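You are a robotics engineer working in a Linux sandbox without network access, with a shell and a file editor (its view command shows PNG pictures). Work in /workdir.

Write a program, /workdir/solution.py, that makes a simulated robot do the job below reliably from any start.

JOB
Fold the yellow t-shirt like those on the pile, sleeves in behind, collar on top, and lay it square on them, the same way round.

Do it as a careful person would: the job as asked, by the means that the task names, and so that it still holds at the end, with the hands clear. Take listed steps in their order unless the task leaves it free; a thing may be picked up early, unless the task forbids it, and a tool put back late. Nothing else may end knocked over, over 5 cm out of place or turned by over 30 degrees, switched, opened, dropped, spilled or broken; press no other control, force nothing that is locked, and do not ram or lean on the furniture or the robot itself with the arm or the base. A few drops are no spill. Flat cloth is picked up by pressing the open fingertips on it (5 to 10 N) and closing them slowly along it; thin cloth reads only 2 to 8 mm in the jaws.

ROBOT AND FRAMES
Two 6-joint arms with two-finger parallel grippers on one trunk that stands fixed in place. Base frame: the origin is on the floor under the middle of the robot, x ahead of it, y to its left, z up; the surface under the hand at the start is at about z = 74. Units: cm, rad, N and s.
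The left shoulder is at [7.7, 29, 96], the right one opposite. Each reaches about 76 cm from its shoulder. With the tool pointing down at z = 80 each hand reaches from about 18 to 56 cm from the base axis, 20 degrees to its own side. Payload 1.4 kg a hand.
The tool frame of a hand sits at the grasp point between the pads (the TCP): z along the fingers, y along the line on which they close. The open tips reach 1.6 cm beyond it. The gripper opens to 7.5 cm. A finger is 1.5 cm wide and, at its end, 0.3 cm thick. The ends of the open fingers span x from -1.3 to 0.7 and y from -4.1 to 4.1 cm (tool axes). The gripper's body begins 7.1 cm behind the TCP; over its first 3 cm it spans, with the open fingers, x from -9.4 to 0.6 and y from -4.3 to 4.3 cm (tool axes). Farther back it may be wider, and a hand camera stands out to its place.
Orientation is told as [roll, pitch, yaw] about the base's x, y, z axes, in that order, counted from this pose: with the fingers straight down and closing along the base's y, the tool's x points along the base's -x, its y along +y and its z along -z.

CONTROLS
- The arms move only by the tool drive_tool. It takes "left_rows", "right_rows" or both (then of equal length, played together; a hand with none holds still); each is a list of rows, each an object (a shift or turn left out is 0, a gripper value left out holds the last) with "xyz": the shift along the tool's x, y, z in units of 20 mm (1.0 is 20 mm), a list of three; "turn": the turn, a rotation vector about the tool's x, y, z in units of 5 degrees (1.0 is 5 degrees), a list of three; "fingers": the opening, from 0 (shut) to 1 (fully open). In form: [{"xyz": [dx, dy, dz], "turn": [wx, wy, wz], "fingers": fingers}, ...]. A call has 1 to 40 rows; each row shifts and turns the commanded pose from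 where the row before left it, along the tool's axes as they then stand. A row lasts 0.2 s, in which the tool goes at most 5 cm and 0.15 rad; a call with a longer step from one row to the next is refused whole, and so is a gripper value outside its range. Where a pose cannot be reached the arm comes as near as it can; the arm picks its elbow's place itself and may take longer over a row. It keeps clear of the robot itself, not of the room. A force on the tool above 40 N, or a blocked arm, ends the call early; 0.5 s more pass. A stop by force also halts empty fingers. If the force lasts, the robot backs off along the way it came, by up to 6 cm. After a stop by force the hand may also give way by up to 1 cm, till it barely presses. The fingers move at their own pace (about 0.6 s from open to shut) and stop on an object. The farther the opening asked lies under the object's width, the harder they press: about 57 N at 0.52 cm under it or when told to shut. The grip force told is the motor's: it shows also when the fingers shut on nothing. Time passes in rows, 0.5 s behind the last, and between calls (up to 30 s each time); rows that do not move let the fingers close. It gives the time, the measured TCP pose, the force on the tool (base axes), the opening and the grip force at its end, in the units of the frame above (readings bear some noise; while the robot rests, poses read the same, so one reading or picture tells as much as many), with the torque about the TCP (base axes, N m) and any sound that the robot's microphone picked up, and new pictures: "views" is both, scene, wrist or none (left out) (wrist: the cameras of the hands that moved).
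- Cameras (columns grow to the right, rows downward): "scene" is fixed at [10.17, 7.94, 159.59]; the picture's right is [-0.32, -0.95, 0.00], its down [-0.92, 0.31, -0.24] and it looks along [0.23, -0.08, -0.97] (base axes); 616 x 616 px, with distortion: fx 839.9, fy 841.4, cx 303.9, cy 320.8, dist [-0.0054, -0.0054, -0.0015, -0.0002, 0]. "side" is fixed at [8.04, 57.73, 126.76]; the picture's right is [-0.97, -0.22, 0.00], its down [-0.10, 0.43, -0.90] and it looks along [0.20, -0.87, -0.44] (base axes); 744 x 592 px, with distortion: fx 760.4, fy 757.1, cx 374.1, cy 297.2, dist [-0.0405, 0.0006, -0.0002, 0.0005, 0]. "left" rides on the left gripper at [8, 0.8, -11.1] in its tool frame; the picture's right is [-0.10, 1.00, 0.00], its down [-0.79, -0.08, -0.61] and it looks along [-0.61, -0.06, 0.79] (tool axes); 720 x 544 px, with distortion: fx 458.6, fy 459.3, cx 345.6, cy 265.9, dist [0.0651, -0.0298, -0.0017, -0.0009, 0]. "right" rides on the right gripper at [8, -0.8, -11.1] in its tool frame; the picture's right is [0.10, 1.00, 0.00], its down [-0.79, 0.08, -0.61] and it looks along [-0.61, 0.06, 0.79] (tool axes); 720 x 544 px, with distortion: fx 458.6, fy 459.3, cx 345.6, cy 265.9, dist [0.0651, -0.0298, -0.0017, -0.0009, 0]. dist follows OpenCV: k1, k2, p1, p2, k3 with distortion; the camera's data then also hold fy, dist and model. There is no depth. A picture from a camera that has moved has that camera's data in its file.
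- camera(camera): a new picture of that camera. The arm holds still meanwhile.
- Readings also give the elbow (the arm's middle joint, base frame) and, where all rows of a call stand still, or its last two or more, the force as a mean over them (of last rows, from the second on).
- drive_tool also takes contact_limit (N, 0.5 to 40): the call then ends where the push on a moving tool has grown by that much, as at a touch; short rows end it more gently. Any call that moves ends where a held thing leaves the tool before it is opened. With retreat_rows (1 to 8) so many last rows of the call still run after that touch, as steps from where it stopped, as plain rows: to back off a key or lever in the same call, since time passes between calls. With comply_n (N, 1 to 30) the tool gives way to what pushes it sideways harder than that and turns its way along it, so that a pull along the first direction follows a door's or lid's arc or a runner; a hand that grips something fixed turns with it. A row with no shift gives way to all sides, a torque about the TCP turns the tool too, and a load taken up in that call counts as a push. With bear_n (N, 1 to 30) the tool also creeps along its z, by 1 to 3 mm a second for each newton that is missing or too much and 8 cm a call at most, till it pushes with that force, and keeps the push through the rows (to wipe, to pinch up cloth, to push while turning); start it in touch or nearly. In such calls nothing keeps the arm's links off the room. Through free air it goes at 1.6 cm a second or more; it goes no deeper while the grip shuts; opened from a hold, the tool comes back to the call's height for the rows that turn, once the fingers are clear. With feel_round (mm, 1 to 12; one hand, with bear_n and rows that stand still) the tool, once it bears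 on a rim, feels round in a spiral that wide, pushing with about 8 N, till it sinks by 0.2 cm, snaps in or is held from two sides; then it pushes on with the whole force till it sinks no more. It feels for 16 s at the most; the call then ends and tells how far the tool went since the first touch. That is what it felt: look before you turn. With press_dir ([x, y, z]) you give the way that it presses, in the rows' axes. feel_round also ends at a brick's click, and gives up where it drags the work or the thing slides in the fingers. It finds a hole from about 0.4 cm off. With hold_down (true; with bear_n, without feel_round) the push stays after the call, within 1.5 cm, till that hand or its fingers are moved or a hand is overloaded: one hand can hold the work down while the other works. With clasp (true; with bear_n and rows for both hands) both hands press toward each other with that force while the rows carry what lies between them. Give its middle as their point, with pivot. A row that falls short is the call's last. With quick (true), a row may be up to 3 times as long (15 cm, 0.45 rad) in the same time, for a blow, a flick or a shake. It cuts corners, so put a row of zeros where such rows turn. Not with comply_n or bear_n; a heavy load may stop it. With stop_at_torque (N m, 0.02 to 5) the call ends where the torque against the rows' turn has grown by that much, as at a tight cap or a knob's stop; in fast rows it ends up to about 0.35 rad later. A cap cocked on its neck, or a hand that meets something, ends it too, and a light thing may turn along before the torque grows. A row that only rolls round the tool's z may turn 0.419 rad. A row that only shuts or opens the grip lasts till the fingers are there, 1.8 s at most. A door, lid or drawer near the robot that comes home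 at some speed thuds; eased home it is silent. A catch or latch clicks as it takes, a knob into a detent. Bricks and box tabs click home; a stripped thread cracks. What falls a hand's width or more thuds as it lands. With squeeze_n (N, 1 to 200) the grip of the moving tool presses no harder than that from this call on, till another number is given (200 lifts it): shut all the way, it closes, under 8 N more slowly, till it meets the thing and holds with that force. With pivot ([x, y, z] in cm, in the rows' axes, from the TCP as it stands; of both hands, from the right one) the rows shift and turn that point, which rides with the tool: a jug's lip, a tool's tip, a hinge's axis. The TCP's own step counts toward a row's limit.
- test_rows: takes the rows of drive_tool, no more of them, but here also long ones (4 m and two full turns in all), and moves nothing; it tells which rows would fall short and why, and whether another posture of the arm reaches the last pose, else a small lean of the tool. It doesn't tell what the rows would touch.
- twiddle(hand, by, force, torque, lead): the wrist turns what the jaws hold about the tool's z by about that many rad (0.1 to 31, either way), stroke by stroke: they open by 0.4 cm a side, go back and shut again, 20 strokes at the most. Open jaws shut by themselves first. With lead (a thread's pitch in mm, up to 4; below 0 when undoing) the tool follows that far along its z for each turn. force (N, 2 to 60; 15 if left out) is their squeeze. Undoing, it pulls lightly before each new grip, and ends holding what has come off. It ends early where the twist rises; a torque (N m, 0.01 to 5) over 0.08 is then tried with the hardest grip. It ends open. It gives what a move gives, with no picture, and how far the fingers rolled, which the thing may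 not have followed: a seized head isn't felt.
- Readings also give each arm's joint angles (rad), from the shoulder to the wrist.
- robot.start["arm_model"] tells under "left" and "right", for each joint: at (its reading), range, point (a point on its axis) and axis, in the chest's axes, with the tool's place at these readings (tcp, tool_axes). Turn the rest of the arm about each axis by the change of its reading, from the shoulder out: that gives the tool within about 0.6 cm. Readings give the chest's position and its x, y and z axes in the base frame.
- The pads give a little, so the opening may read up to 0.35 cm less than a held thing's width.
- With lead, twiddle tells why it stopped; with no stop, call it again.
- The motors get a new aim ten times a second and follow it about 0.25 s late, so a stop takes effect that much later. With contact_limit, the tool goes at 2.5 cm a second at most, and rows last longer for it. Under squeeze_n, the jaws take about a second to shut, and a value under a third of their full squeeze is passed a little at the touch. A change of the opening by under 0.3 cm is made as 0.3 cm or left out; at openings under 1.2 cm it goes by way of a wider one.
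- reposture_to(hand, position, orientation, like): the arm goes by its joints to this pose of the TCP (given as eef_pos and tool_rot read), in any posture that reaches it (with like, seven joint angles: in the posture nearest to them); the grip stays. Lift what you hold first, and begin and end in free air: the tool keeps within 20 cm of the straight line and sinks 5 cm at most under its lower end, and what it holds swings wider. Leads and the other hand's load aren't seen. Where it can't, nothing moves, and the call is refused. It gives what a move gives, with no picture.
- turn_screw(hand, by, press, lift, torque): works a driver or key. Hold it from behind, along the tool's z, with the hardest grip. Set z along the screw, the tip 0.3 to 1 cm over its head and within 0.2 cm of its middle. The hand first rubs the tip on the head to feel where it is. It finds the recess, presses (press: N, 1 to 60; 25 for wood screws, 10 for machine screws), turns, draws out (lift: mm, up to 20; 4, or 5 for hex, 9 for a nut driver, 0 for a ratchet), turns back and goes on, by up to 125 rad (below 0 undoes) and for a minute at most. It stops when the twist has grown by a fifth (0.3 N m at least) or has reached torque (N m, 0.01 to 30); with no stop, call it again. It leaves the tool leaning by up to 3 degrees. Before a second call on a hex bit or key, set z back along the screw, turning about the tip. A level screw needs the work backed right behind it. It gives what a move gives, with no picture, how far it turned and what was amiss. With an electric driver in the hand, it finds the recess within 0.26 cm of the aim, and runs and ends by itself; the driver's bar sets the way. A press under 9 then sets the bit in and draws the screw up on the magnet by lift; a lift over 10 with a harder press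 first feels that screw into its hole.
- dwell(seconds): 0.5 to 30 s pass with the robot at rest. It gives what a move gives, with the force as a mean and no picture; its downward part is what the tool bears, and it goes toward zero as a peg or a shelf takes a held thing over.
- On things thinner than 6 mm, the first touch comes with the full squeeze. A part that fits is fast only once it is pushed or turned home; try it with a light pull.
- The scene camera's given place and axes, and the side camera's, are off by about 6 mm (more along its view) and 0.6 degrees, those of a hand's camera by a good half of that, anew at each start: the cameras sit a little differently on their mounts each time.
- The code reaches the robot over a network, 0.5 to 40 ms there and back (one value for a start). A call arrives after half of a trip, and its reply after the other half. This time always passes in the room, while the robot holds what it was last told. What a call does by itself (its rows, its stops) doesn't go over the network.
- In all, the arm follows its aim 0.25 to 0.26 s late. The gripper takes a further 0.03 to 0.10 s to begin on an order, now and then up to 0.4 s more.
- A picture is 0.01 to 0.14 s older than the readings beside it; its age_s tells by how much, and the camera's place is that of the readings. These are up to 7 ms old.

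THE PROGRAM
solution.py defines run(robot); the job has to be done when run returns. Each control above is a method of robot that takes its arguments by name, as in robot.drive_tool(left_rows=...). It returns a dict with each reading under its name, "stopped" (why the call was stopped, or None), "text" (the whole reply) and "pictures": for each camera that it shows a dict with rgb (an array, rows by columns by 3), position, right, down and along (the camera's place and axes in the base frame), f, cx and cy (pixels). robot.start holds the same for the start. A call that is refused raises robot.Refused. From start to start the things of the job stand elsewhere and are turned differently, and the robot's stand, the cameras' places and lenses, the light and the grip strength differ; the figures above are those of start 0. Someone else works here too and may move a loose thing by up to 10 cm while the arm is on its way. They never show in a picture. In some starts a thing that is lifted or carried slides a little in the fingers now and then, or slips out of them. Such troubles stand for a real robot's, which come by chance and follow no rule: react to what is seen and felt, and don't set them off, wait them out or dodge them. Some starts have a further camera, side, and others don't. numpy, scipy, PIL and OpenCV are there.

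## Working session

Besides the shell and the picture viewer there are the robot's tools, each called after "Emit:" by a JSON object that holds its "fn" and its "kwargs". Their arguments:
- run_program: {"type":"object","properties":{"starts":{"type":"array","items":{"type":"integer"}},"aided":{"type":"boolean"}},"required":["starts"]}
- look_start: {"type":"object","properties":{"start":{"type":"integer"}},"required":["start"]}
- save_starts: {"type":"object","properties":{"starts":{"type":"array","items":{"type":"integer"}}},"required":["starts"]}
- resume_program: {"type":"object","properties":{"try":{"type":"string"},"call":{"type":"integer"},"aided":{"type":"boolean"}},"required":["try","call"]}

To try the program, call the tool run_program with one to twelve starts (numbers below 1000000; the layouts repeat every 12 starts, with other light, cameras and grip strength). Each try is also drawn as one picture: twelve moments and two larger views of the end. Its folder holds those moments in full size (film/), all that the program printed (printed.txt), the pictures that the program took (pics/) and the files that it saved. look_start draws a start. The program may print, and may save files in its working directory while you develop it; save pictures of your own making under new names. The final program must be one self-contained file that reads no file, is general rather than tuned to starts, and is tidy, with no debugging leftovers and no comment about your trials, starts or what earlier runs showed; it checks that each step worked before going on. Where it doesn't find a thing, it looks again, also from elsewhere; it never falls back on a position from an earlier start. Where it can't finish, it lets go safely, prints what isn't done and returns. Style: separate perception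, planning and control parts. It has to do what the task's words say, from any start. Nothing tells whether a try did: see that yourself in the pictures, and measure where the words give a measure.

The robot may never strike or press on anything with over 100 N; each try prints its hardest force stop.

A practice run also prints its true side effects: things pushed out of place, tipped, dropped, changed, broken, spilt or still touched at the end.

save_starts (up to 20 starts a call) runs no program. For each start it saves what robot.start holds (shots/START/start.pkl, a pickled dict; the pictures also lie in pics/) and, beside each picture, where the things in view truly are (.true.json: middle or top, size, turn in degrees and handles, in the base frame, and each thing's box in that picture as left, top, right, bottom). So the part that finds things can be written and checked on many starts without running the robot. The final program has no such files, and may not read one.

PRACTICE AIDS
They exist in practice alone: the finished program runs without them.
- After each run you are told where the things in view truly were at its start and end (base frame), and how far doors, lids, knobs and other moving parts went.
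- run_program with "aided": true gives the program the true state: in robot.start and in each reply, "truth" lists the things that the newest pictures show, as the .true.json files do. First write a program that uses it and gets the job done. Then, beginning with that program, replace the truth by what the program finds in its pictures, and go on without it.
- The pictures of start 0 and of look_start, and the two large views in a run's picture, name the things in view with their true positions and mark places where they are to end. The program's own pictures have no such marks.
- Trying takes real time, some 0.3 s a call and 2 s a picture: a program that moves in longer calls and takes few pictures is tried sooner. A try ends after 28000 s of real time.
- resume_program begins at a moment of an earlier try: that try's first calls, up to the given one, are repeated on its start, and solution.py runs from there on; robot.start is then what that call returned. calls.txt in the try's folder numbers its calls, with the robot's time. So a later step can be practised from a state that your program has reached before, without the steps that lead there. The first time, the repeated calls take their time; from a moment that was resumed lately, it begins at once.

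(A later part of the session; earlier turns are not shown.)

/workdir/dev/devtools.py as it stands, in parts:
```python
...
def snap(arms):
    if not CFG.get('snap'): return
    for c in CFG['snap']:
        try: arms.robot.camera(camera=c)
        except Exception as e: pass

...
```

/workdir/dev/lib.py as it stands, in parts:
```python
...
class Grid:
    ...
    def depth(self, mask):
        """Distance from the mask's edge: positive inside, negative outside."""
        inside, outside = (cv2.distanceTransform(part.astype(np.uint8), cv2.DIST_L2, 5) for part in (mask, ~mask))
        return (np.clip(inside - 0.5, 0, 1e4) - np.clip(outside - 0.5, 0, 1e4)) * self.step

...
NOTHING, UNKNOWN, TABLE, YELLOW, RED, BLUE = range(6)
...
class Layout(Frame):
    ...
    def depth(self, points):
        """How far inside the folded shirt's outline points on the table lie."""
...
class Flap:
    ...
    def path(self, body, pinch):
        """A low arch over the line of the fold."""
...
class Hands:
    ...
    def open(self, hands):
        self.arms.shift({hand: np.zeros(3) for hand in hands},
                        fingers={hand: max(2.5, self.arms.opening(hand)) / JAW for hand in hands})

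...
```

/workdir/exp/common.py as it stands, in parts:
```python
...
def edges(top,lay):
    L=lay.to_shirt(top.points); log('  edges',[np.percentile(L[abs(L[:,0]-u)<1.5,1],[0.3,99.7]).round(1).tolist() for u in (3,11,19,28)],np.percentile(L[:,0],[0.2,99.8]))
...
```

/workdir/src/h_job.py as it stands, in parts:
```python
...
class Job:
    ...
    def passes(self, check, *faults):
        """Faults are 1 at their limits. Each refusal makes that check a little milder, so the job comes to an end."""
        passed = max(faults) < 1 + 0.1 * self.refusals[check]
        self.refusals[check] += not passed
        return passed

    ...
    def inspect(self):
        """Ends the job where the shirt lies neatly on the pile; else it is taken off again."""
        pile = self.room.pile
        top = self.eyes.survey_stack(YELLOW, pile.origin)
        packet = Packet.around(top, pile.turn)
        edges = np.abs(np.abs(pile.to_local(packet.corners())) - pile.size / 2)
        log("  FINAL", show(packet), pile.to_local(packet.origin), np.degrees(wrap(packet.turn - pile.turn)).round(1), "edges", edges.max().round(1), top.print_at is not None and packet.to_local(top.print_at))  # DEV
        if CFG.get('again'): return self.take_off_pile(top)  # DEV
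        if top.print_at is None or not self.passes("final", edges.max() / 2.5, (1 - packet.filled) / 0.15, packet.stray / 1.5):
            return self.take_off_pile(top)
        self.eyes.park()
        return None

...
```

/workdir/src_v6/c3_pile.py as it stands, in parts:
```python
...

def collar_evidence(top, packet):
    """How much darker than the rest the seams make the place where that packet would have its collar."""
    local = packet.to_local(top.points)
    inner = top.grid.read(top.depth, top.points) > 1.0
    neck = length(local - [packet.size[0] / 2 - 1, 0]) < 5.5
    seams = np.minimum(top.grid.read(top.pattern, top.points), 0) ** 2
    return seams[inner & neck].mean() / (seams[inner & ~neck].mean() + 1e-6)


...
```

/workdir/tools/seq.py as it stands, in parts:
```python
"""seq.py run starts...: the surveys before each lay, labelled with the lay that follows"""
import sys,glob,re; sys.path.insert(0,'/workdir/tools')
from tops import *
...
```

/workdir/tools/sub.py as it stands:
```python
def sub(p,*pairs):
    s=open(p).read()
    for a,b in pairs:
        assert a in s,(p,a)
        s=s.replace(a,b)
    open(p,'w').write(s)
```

View /workdir/v/a.jpg

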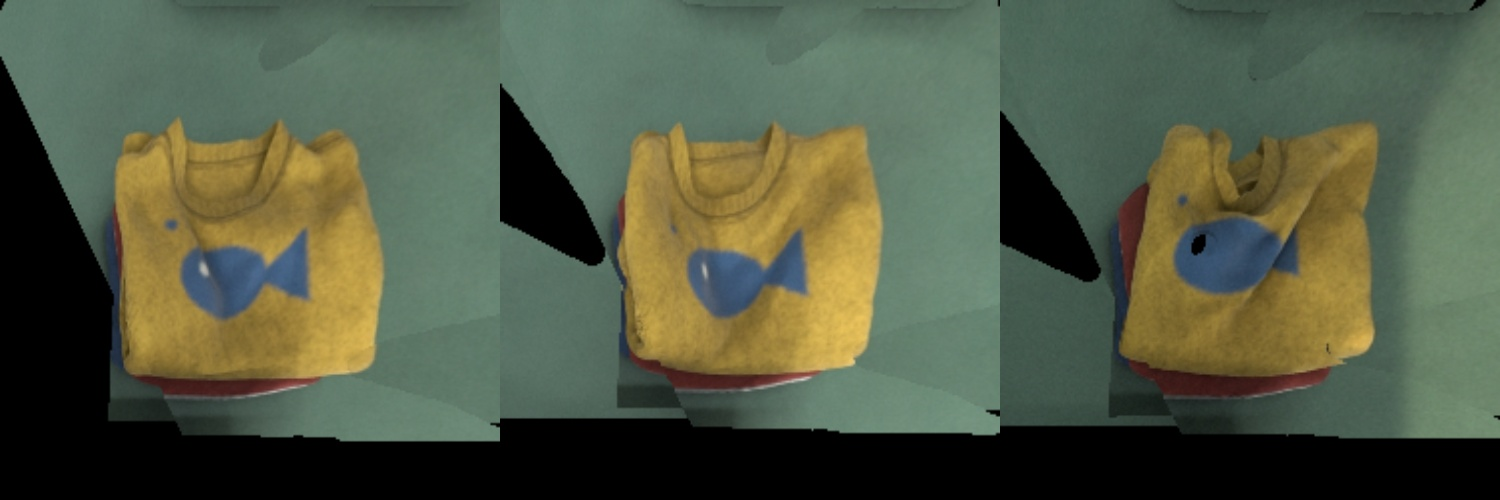

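```bash
cd /workdir && ls runs/079_start5/film runs/079_start5/pics | head -60; python3 -c "
from PIL import Image
im=Image.open('runs/079_start5/film.png'); print(im.size)"
```

```text
runs/079_start5/film:
00_443s.png
01_450s.png
02_450s.png
03_477s.png
04_479s.png
05_506s.png
06_506s.png
07_506s.png
08_536s.png
09_564s.png
10_564s.png
11_588s.png

runs/079_start5/pics:
343_scene.json
343_scene.png
347_left.json
347_left.png
348_right.json
348_right.png
360_scene.json
360_scene.png
371_right.json
371_right.png
375_right.json
375_right.png
379_right.json
379_right.png
383_scene.json
383_scene.png
387_left.json
387_left.png
388_right.json
388_right.png
395_left.json
395_left.png
398_right.json
398_right.png
412_right.json
412_right.png
416_right.json
416_right.png
420_right.json
420_right.png
425_right.json
425_right.png
(1280, 1000)
```

View /workdir/runs/079_start5/film.png

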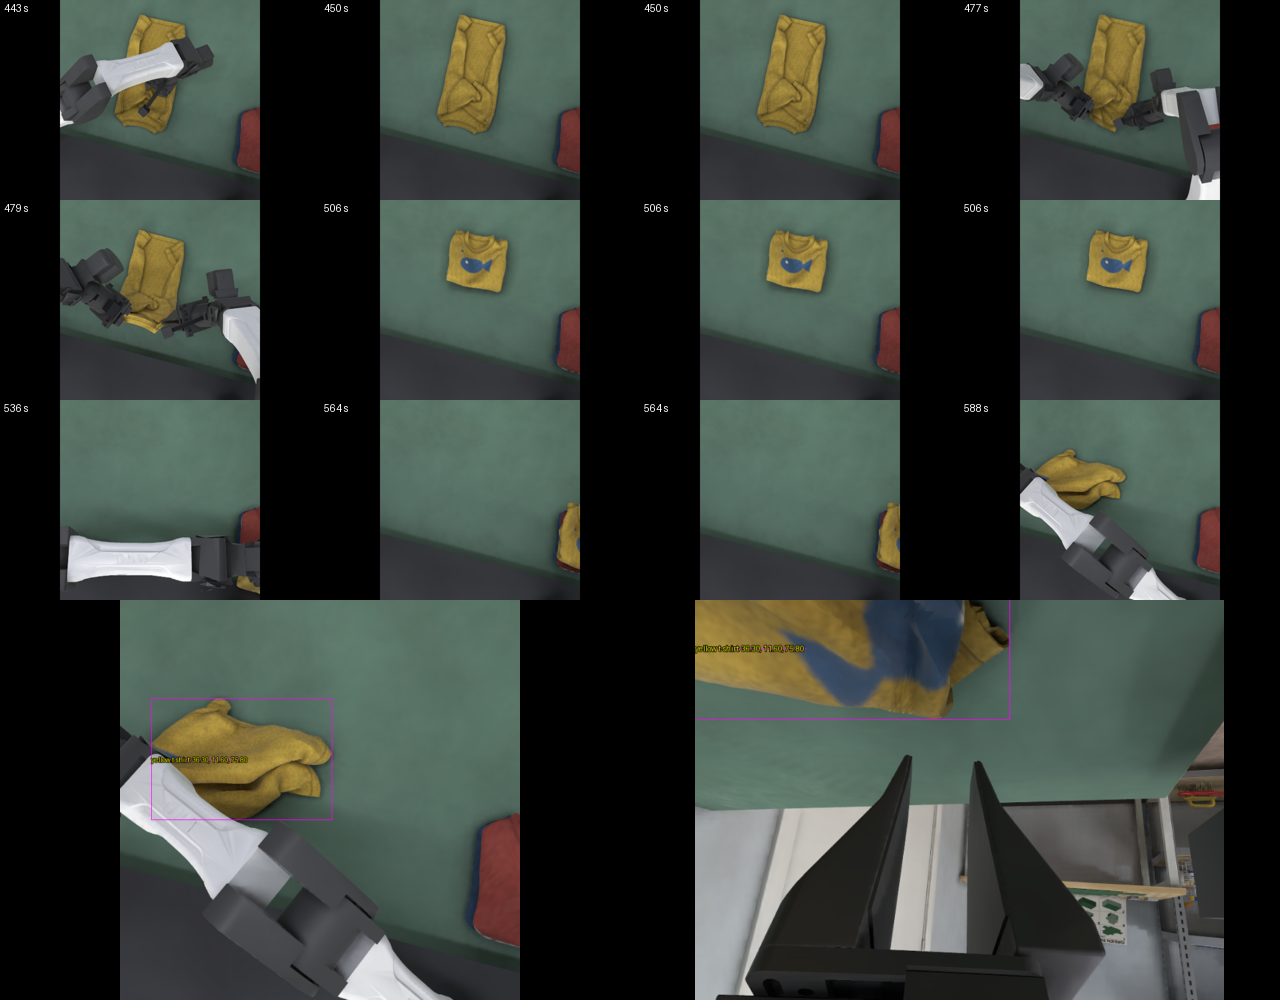

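```bash
cd /workdir && cat > /tmp/e2.py <<'EOF'
import sys; sys.path.insert(0,'/workdir/tools')
from sub import sub
sub('src/c3_pile.py',
 ("def collar_evidence(top, packet):",'''def uncovered(top):
    """How far the pile's top shirt shows beside the shirt that lies on it."""
    return -top.depth[ndimage.binary_opening(top.classes == RED, iterations=3)].min(initial=0.0)


def collar_evidence(top, packet):'''))
sub('src/h_job.py',
 ("""        if top.print_at is None or not self.passes("final", edges.max() / 2.5, (1 - packet.filled) / 0.15, packet.stray / 1.5):
""","""        log("  UNCOVERED", round(uncovered(top), 1)); snap(self.arms)  # DEV
        faults = edges.max() / 2.5, (1 - packet.filled) / 0.15, packet.stray / 1.5, uncovered(top) / 3.5
        if top.print_at is None or not self.passes("final", *faults):
"""))
EOF
python3 /tmp/e2.py && python3 tools/build.py dev "CFG['max_t']=900; CFG['snap']=('side',)" && python3 dev/fake.py 3 2>&1 | tail -5; cat dev/replay.py | head -30
```

```text
t=907.6 (0s) l:[ 28.5 -13.5 75.5] e[-0. 0. -0.] 0.1d F[-0. 0. 1.] w2.5  
t=909.7 (0s) l:[ 26.7 -16.5 81.9] e[-0. 0. -0.] 0.1d F[-0. 0. 1.] w2.5  
STEP spread t 909.7 call 606
END cpu 120 real 111
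done 110.41376972198486
"""replay.py run start first last: the planner on stored surveys with the stand-in robot"""
import sys,os,glob,pickle,numpy as np; sys.path[:0]=['/workdir','/workdir/dev']
run,n,first,last=sys.argv[1],int(sys.argv[2]),int(sys.argv[3]),int(sys.argv[4])
d=f'/tmp/fake_start{n}'; os.system(f'rm -rf {d}; mkdir {d}'); os.chdir(d)
import solution as S, fake, devtools
def load(f):
    d=pickle.load(open(f,'rb')); g=S.Grid(d['low'],d['low']+np.array(d['classes'].shape)*d['step'],d['step']); t=S.TopView(g,d['height']); t.classes=d['classes']; t.pattern=d['pattern'].astype(np.float32); return t.finish()
R=f'/workdir/runs/{run}_start{n}'; job=S.Job(fake.Fake(n%60)); st=[pickle.load(open(f,'rb')) for f in sorted(glob.glob(R+'/state0*.pkl'))]
logl=open(R+'/log.txt').read().split('\n'); call=0
for l in logl:
    if l.startswith('STEP'): call=int(l.split()[5])
    if l.strip().startswith(f'SURVEY {first} '): break
s=[x for x in st if x['call']==call][0]; G=vars(S)
job.room.seen=s['seen']; job.room.pile=devtools._unpack(s['pile'],G); job.room.update()
for k in devtools.KEYS:
    if k in s: setattr(job,k,devtools._unpack(s[k],G))
k=[first]
def survey(*a):
    if k[0]>last: sys.exit()
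    job.eyes.park(); k[0]+=1; print('--- top',k[0]-1); return load(R+f'/top{k[0]-1:02d}.pkl')
job.eyes.survey=job.eyes.survey_stack=survey; S.TopView.offset=lambda *a:(np.zeros(2),0.0)
step=getattr(job,s['step'])
while step:
    try: step=step()
    except S.Trouble as e: print('TROUBLE',e); job.let_go(); step=job.spread
```

Emit:
{"fn": "run_program", "kwargs": {"starts": [36,37,38,39,40,41,42,43,44,45,46,47], "aided": true}}

```text
start 36: the program ran to its end; ended at 907 s after 584 calls; force stops 0; side effects: none; picture: runs/087_start36/film.png
truly, at the start (base frame, cm): yellow t-shirt middle [37.7, 0.4, 76.2], its own corners (two of the hem, then the upper outer ends) [[34.4, -6.0, 75.7], [33.4, -3.0, 74.1], [39.1, -2.1, 74.1], [28.6, 7.7, 74.1]], the middle of its top edge [40.2, 3.3, 74.4], 23% lying open; folded red t-shirt middle [37.9, -35.3, 79.1], turned -109.0 degrees; folded white t-shirt middle [37.4, -36.0, 77.0], turned -108.0 degrees; folded blue t-shirt middle [38.0, -35.6, 75.0], turned -110.0 degrees
truly, at the end (base frame, cm): yellow t-shirt middle [38.4, -34.7, 81.8], its own corners (two of the hem, then the upper outer ends) [[47.7, -34.4, 80.8], [43.0, -41.5, 81.0], [40.0, -38.5, 81.3], [41.8, -31.9, 81.8]], the middle of its top edge [47.7, -37.2, 81.6], 26% lying open; folded red t-shirt middle [38.0, -35.2, 79.1], turned -108.0 degrees; folded white t-shirt middle [37.4, -35.9, 77.0], turned -108.0 degrees; folded blue t-shirt middle [38.0, -35.5, 75.0], turned -110.0 degrees; clothes basket middle [63.8, -46.5, 78.2], turned -90.0 degrees; spool carrier middle [45.3, -79.5, 75.0], turned -90.0 degrees

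start 37: the program ran to its end; ended at 926 s after 608 calls; force stops 0; side effects: none; picture: runs/087_start37/film.png
truly, at the start (base frame, cm): yellow t-shirt middle [38.3, 8.4, 76.2], its own corners (two of the hem, then the upper outer ends) [[33.2, 3.2, 75.7], [33.1, 6.4, 74.1], [38.9, 5.5, 74.1], [31.7, 18.0, 74.1]], the middle of its top edge [41.5, 10.4, 74.4], 23% lying open; folded red t-shirt middle [33.9, -22.0, 79.1], turned -93.0 degrees; folded white t-shirt middle [33.8, -22.7, 77.0], turned -92.0 degrees; folded blue t-shirt middle [34.3, -22.1, 75.0], turned -95.0 degrees
truly, at the end (base frame, cm): yellow t-shirt middle [40.6, 19.9, 75.8], its own corners (two of the hem, then the upper outer ends) [[42.4, 12.4, 74.2], [49.4, 4.3, 74.2], [45.8, 14.4, 74.4], [44.7, 23.1, 74.7]], the middle of its top edge [37.4, 24.2, 78.1], 30% lying open

start 38: the program ran to its end; ended at 853 s after 555 calls; force stops 0; side effects: none; picture: runs/087_start38/film.png
truly, at the start (base frame, cm): yellow t-shirt middle [36.7, 1.5, 76.2], its own corners (two of the hem, then the upper outer ends) [[32.2, -4.2, 75.7], [31.8, -1.0, 74.1], [37.6, -1.3, 74.1], [29.4, 10.5, 74.1]], the middle of its top edge [39.8, 3.7, 74.4], 23% lying open; folded red t-shirt middle [31.5, -24.2, 79.1], turned -86.0 degrees; folded white t-shirt middle [31.4, -24.6, 77.0], turned -85.0 degrees; folded blue t-shirt middle [32.0, -24.2, 75.0], turned -88.0 degrees
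truly, at the end (base frame, cm): yellow t-shirt middle [31.4, -23.7, 81.7], its own corners (two of the hem, then the upper outer ends) [[40.3, -19.7, 80.7], [34.2, -33.4, 82.1], [33.3, -25.0, 80.6], [34.4, -23.6, 81.1]], the middle of its top edge [39.3, -24.5, 80.7], 26% lying open; folded red t-shirt middle [31.5, -24.9, 79.1], turned -87.0 degrees; folded white t-shirt middle [31.4, -24.7, 77.0], turned -85.0 degrees; folded blue t-shirt middle [32.0, -24.2, 75.0], turned -88.0 degrees; twine spool middle [35.8, -79.5, 77.7], turned -90.0 degrees; clothes basket middle [63.8, -46.5, 78.2], turned -90.0 degrees

start 39: the program ran to its end; ended at 893 s after 596 calls; force stops 0; side effects: none; picture: runs/087_start39/film.png
truly, at the start (base frame, cm): yellow t-shirt middle [43.5, 0.5, 76.2], its own corners (two of the hem, then the upper outer ends) [[36.8, -2.3, 75.7], [38.0, 0.7, 74.1], [43.0, -2.4, 74.1], [41.3, 11.9, 74.1]], the middle of its top edge [47.3, 1.0, 74.4], 23% lying open; folded red t-shirt middle [40.1, -31.5, 79.1], turned -122.0 degrees; folded white t-shirt middle [39.1, -32.0, 77.0], turned -120.0 degrees; folded blue t-shirt middle [39.9, -31.6, 75.0], turned -123.0 degrees
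truly, at the end (base frame, cm): yellow t-shirt middle [40.2, -31.2, 81.6], its own corners (two of the hem, then the upper outer ends) [[51.7, -30.8, 81.7], [38.2, -40.3, 82.7], [37.2, -36.3, 80.6], [43.1, -30.5, 81.1]], the middle of its top edge [48.0, -34.8, 80.8], 27% lying open; folded red t-shirt middle [40.1, -31.5, 79.1], turned -122.0 degrees; folded white t-shirt middle [39.1, -32.0, 77.0], turned -120.0 degrees; folded blue t-shirt middle [39.9, -31.6, 75.0], turned -123.0 degrees

start 40: the program ran to its end; ended at 477 s after 315 calls; force stops 0; side effects: none; picture: runs/087_start40/film.png
truly, at the start (base frame, cm): yellow t-shirt middle [45.9, -14.9, 76.2], its own corners (two of the hem, then the upper outer ends) [[39.6, -18.5, 75.7], [40.5, -15.4, 74.1], [45.8, -17.8, 74.1], [42.4, -3.8, 74.1]], the middle of its top edge [49.6, -14.0, 74.4], 23% lying open; folded red t-shirt middle [36.3, -36.4, 79.1], turned -85.0 degrees; folded white t-shirt middle [36.2, -36.8, 77.0], turned -84.0 degrees; folded blue t-shirt middle [36.8, -36.3, 75.0], turned -87.0 degrees
truly, at the end (base frame, cm): yellow t-shirt middle [36.3, -37.1, 81.7], its own corners (two of the hem, then the upper outer ends) [[45.4, -31.5, 80.7], [42.0, -36.4, 80.6], [36.0, -35.0, 83.2], [31.5, -35.0, 81.6]], the middle of its top edge [44.5, -34.2, 80.9], 24% lying open; folded red t-shirt middle [36.3, -36.4, 79.1], turned -85.0 degrees; folded white t-shirt middle [36.2, -36.8, 77.0], turned -84.0 degrees; folded blue t-shirt middle [36.8, -36.3, 75.0], turned -87.0 degrees

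start 41: the program ran to its end; ended at 658 s after 443 calls; force stops 0; side effects: none; picture: runs/087_start41/film.png
truly, at the start (base frame, cm): yellow t-shirt middle [38.1, -11.4, 76.2], its own corners (two of the hem, then the upper outer ends) [[31.6, -14.7, 75.7], [32.6, -11.6, 74.1], [37.8, -14.3, 74.1], [35.1, -0.2, 74.1]], the middle of its top edge [41.9, -10.6, 74.4], 24% lying open; folded red t-shirt middle [29.7, -39.1, 79.1], turned -88.0 degrees; folded white t-shirt middle [29.7, -39.6, 77.0], turned -87.0 degrees; folded blue t-shirt middle [30.2, -39.1, 75.0], turned -90.0 degrees
truly, at the end (base frame, cm): yellow t-shirt middle [30.0, -38.9, 81.4], its own corners (two of the hem, then the upper outer ends) [[36.4, -32.2, 81.1], [39.8, -47.1, 80.4], [32.0, -38.1, 81.0], [33.0, -38.8, 81.9]], the middle of its top edge [38.2, -39.3, 80.9], 29% lying open; folded red t-shirt middle [29.7, -39.1, 79.1], turned -88.0 degrees; folded white t-shirt middle [29.7, -39.6, 77.0], turned -87.0 degrees; folded blue t-shirt middle [30.2, -39.1, 75.0], turned -90.0 degrees

start 42: the program ran to its end; ended at 925 s after 608 calls; force stops 1, the hardest at 40 N; side effects: none; picture: runs/087_start42/film.png
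truly, at the start (base frame, cm): yellow t-shirt middle [45.7, -0.8, 76.2], its own corners (two of the hem, then the upper outer ends) [[38.6, -2.6, 75.7], [40.2, 0.2, 74.1], [44.8, -3.5, 74.1], [45.1, 10.9, 74.1]], the middle of its top edge [49.5, -0.8, 74.4], 23% lying open; folded red t-shirt middle [50.0, -23.7, 79.1], turned -111.0 degrees; folded white t-shirt middle [49.4, -24.3, 77.0], turned -110.0 degrees; folded blue t-shirt middle [50.0, -24.0, 75.0], turned -113.0 degrees
truly, at the end (base frame, cm): yellow t-shirt middle [36.5, 19.3, 74.6], its own corners (two of the hem, then the upper outer ends) [[32.9, 43.1, 75.0], [45.9, 19.9, 75.4], [28.5, -2.2, 74.3], [54.6, 26.9, 74.3]], the middle of its top edge [42.8, 6.7, 74.2], 61% lying open; folded red t-shirt middle [50.0, -23.7, 79.1], turned -111.0 degrees; folded white t-shirt middle [49.4, -24.3, 77.0], turned -110.0 degrees; folded blue t-shirt middle [50.0, -24.0, 75.0], turned -113.0 degrees

start 43: the program ran to its end; ended at 592 s after 400 calls; force stops 0; side effects: none; picture: runs/087_start43/film.png
truly, at the start (base frame, cm): yellow t-shirt middle [30.5, -5.9, 76.2], its own corners (two of the hem, then the upper outer ends) [[24.7, -10.2, 75.7], [25.1, -7.1, 74.1], [30.7, -8.8, 74.1], [25.7, 4.6, 74.1]], the middle of its top edge [34.1, -4.5, 74.4], 23% lying open; folded red t-shirt middle [32.6, -25.4, 79.1], turned -91.0 degrees; folded white t-shirt middle [32.5, -26.1, 77.0], turned -90.0 degrees; folded blue t-shirt middle [33.0, -25.5, 75.0], turned -93.0 degrees
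truly, at the end (base frame, cm): yellow t-shirt middle [33.0, -25.6, 81.6], its own corners (two of the hem, then the upper outer ends) [[41.7, -20.0, 81.3], [37.3, -32.6, 82.4], [39.0, -27.9, 80.6], [33.1, -24.7, 81.4]], the middle of its top edge [42.8, -25.0, 80.4], 26% lying open; folded red t-shirt middle [32.6, -25.4, 79.1], turned -91.0 degrees; folded white t-shirt middle [32.5, -26.1, 77.0], turned -90.0 degrees; folded blue t-shirt middle [33.0, -25.5, 75.0], turned -93.0 degrees; clothes basket middle [63.8, -46.5, 78.2], turned -90.0 degrees

start 44: the program ran to its end; ended at 685 s after 445 calls; force stops 0; side effects: none; picture: runs/087_start44/film.png
truly, at the start (base frame, cm): yellow t-shirt middle [40.1, 8.4, 76.2], its own corners (two of the hem, then the upper outer ends) [[35.5, 2.8, 75.7], [35.2, 5.9, 74.1], [41.0, 5.6, 74.1], [32.8, 17.4, 74.1]], the middle of its top edge [43.2, 10.6, 74.4], 23% lying open; folded red t-shirt middle [47.6, -25.7, 79.1], turned -97.0 degrees; folded white t-shirt middle [47.4, -26.4, 77.0], turned -96.0 degrees; folded blue t-shirt middle [47.9, -25.8, 75.0], turned -99.0 degrees
truly, at the end (base frame, cm): yellow t-shirt middle [48.5, -25.9, 81.7], its own corners (two of the hem, then the upper outer ends) [[49.0, -16.4, 81.1], [56.5, -33.8, 80.2], [48.1, -25.8, 82.1], [50.2, -25.8, 80.5]], the middle of its top edge [57.8, -25.4, 82.0], 25% lying open; folded red t-shirt middle [47.6, -25.7, 79.1], turned -97.0 degrees; folded white t-shirt middle [47.4, -26.4, 77.0], turned -96.0 degrees; folded blue t-shirt middle [47.9, -25.8, 75.0], turned -99.0 degrees; twine spool middle [45.8, -69.5, 77.7], turned -90.0 degrees

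start 45: the program ran to its end; ended at 919 s after 587 calls; force stops 0; side effects: none; picture: runs/087_start45/film.png
truly, at the start (base frame, cm): yellow t-shirt middle [52.8, 6.5, 76.2], its own corners (two of the hem, then the upper outer ends) [[46.9, 2.3, 75.7], [47.4, 5.5, 74.1], [52.9, 3.6, 74.1], [48.2, 17.1, 74.1]], the middle of its top edge [56.4, 7.8, 74.4], 23% lying open; folded red t-shirt middle [43.4, -25.6, 79.1], turned -90.0 degrees; folded white t-shirt middle [43.4, -26.2, 77.0], turned -89.0 degrees; folded blue t-shirt middle [43.9, -25.7, 75.0], turned -91.0 degrees
truly, at the end (base frame, cm): yellow t-shirt middle [44.0, -24.4, 81.4], its own corners (two of the hem, then the upper outer ends) [[51.5, -20.6, 81.1], [51.2, -35.3, 80.9], [45.0, -28.1, 81.4], [48.4, -25.1, 80.7]], the middle of its top edge [52.8, -23.2, 80.5], 29% lying open; folded red t-shirt middle [43.4, -25.6, 79.1], turned -90.0 degrees; folded white t-shirt middle [43.4, -26.2, 77.0], turned -89.0 degrees; folded blue t-shirt middle [43.9, -25.7, 75.0], turned -91.0 degrees; clothes basket middle [78.8, -41.5, 78.2], turned -90.0 degrees

start 46: the program ran to its end; ended at 920 s after 597 calls; force stops 0; side effects: none; picture: runs/087_start46/film.png
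truly, at the start (base frame, cm): yellow t-shirt middle [50.9, 33.1, 76.2], its own corners (two of the hem, then the upper outer ends) [[45.5, 28.3, 75.7], [45.7, 31.5, 74.1], [51.4, 30.3, 74.1], [45.0, 43.2, 74.1]], the middle of its top edge [54.3, 34.9, 74.4], 23% lying open; folded red t-shirt middle [51.7, -7.2, 79.1], turned -61.0 degrees; folded white t-shirt middle [51.8, -8.0, 77.0], turned -60.0 degrees; folded blue t-shirt middle [52.0, -7.1, 75.0], turned -63.0 degrees
truly, at the end (base frame, cm): yellow t-shirt middle [37.9, 32.8, 73.9], its own corners (two of the hem, then the upper outer ends) [[39.0, 56.2, 74.9], [43.6, 36.3, 76.3], [27.8, 14.6, 65.8], [55.4, 38.9, 74.6]], the middle of its top edge [43.1, 19.2, 74.2], 62% lying open; folded red t-shirt middle [51.7, -7.2, 79.1], turned -61.0 degrees; folded white t-shirt middle [51.8, -8.0, 77.0], turned -60.0 degrees; folded blue t-shirt middle [52.0, -7.1, 75.0], turned -63.0 degrees

start 47: the program ran to its end; ended at 905 s after 544 calls; force stops 2, the hardest at 40 N; side effects: none; picture: runs/087_start47/film.png
truly, at the start (base frame, cm): yellow t-shirt middle [30.7, 9.6, 76.2], its own corners (two of the hem, then the upper outer ends) [[27.5, 3.1, 75.7], [26.5, 6.1, 74.1], [32.2, 7.2, 74.1], [21.5, 16.7, 74.1]], the middle of its top edge [33.2, 12.5, 74.4], 24% lying open; folded red t-shirt middle [59.1, -8.7, 79.1], turned -27.0 degrees; folded white t-shirt middle [59.3, -8.9, 77.0], turned -26.0 degrees; folded blue t-shirt middle [59.0, -8.1, 75.0], turned -29.0 degrees
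truly, at the end (base frame, cm): yellow t-shirt middle [46.6, 19.5, 75.3], its own corners (two of the hem, then the upper outer ends) [[51.7, 29.0, 74.8], [55.1, 17.7, 75.0], [50.2, 22.4, 74.6], [42.6, 20.5, 74.9]], the middle of its top edge [55.6, 24.7, 75.1], 30% lying open; folded red t-shirt middle [59.1, -8.7, 79.1], turned -27.0 degrees; folded blue t-shirt middle [59.0, -8.1, 75.0], turned -29.0 degrees; folded white t-shirt middle [59.3, -8.9, 77.0], turned -26.0 degrees; clothes basket middle [85.1, 5.2, 78.2], turned -45.0 degrees
```

```bash
cd /workdir && L=600 python3 tools/brief.py 087; grep -h "UNCOV" runs/087_start*/log.txt | tr '\n' ' '; cat tools/after.py; cat tools/seq.py; cat tools/pick.py
```

```text
36: AABS@138[0.71@162]S@162[0.36@185]fff half@231 P@255 FIN size [21.2 16.9] h8.0 fill 0.89 stray 0.1 [-0.8 -0.7] 4.0 edges 2.5 [2.6 0.4]AABDCS@437[0.37@463]fff half@521 P@545 |t907.2 cpu 89 real 3077
37: AAB~CHS@201[0.78@226]S@226[0.27@260]fff half@322 P@346 !the shirt is not folded neatly! AABS@427[0.29@451]fff half@511 P@535 FIN size [18.3 18.6] h8.5 fill 0.85 stray 0.5 [-0.  1.] -1.0 edges 2.0 [-0.1  0.5]A |t926.3 cpu 92 real 2998
38: AABCCS@207 !no safe way for the arms! DDAABDS@361[0.53@386]S@386[0.33@413]fff half@471 P@495 FIN size [17.9 17.3] h8.5 fill 0.89 stray 0.2 [0.1 0.6] -9.0 edges 2.0 [-0.7  1.2] |t831.2 cpu 95 real 2805
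39: AABH~<< !no safe way for the arms! CHS@253~~~ !a pinch took no hold! C !no safe way for the arms! DHS@367~[1.16@406]S@406[0.51@438]fff half@508 P@536 FIN size [18.7 18.4] h8.0 fill 0.89 stray 0.2 [0.6 0.8] 4.0 edges 2.2 [0.2 0.5] |t869.2 cpu 100 real 2772
40: AABCS@174[0.34@197]fff half@239 P@259 FIN size [18.2 15.6] h9.0 fill 0.92 stray 0.4 [ 0.7 -0.4] 7.0 edges 2.3 [-1.7  1. ] |t453.3 cpu 47 real 1628
41: AABDCS@203[1.64@235]HS@264[0.47@290]fff half@346 P@370 !a pinch left the lower half of the packe!  P@407 FIN size [18.9 19.9] h8.5 fill 0.90 stray 0.9 [0.5 0.3] 1.0 edges 1.9 [0.2 0. ] |t634.7 cpu 70 real 2190
42: AABS@141[1.96@168]H~ !a move ended early: stopped in row 4 (le! AABHS@297 !no safe way for the arms! HS@349[1.35@373]CS@397[0.78@438]S@438[0.43@465]fff !the sides are not folded in neatly! AA !a move ended early: stopped in row 6 (ri! AB |t924.9 cpu 103 real 2961
43: AAB~H~~CS@224[0.27@250]fff half@316 P@340 FIN size [18.9 17.7] h8.5 fill 0.90 stray 0.7 [0.5 0.3] -2.0 edges 0.9 [-0.5 -1.2] |t571.2 cpu 61 real 1899
44: AAB~HHDCH~~S@279[0.49@319]fff half@361 P@381 FIN size [17.9 18.6] h8.5 fill 0.87 stray 0.7 [ 1.3 -0.2] 3.0 edges 2.2 [0.2 0.3] |t656.0 cpu 69 real 2378
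45: AABCCDDC~AABH~S@422[0.87@463]S@463[0.47@486]fff half@528 P@548 |t918.8 cpu 95 real 2998
46: AABD<< !no safe way for the arms! DD~~~ !a pinch took no hold! AABD~~~ !a pinch took no hold! AABS@450[0.60@488]S@488[0.36@519]S@519[0.41@558]D |t920.2 cpu 102 real 2685
47: AABCCD !a move ended early: stopped in row 6 (le! AABCCD !a move ended early: stopped in row 5 (le! AABDH~ !a move ended early: stopped in row 6 (ri! CS@448~[0.27@482]fff half@524 |t905.3 cpu 90 real 3218
  UNCOVERED -0.0   UNCOVERED 3.4   UNCOVERED 1.4   UNCOVERED 1.8   UNCOVERED 2.0   UNCOVERED 2.1   UNCOVERED 2.3   UNCOVERED 2.5 """after.py run key [cols width size]: sheet of the surveys last made before log lines starting with key"""
import glob,re,os,sys
picks=[]
for d in sorted(glob.glob(f'/workdir/runs/{sys.argv[1]}_start*'),key=lambda d:int(d.split('start')[-1])):
    n=0
    for l in open(d+'/log.txt'):
        if 'SURVEY' in l: n=int(l.split()[1])
        if re.match(sys.argv[2],l.strip()):
            for o in map(int,os.environ.get('O','0').split(',')):
                p=f"{sys.argv[1]}_{d.split('start')[-1]}:{n+o}"
                if p not in picks and os.path.exists(d+f'/top{n+o:02d}.pkl'): picks.append(p)
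print(len(picks)); os.system('python3 /workdir/tools/pick.py '+' '.join(sys.argv[3:6] or ['8','235','56'])+' '+' '.join(picks))
"""seq.py run starts...: the surveys before each lay, labelled with the lay that follows"""
import sys,glob,re; sys.path.insert(0,'/workdir/tools')
from tops import *
import os
T=[];L=[]
skip=os.environ.get('SKIP','A').split(',')
for s in sys.argv[2:]:
    d=f'/workdir/runs/{sys.argv[1]}_start{s}'; n=0; lab={}
    for l in open(d+'/log.txt'):
        if l.startswith('  SURVEY'): n=int(l.split()[1])
        if l.startswith('  LAY '): lab[n]={'tip':'A','apex':'D','ends':'B','side':'C','hem':'H','shoulders':'S'}[l.split()[1]]
        if l.startswith('  FLAT'): lab.setdefault(n,'flat')
        if l.startswith('  TROUBLE') and n in lab: lab[n]+='!'
    prev=''
    for n,k in lab.items():
        if not (k in skip and prev in skip+['']):
            o,x=render(f'{d}/top{n:02d}.pkl',float(os.environ.get('SIZE',62))); T.append(o); L.append(f'{s}:{n} {prev}>{k} {x}')
        prev=k
sheet(T,int(os.environ.get('COLS',7)),int(os.environ.get('W',275)),'/workdir/v/a.jpg',L)
"""pick.py cols width size run_start:no ..."""
import sys,glob; sys.path.insert(0,'/workdir/tools')
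from tops import *
T=[];L=[]
for a in sys.argv[4:]:
    r,k=a.split(':'); r=r if '_' in r else r+'_start*'; r=r.replace('_','_start') if 'start' not in r else r
    o,lab=render(glob.glob(f'/workdir/runs/{r}/top{int(k):02d}.pkl')[0],float(sys.argv[3])); T.append(o); L.append(a+' '+lab)
sheet(T,int(sys.argv[1]),int(sys.argv[2]),'/workdir/v/a.jpg',L)
```

```bash
cd /workdir && python3 tools/after.py 087 FINAL 4 450 32 && cp v/a.jpg v/fin.jpg && python3 tools/after.py 087 PACKET 7 280 32 && cp v/a.jpg v/pk.jpg && python3 tools/after.py 087 STRIP 7 280 48
```

```text
8
12
13
```

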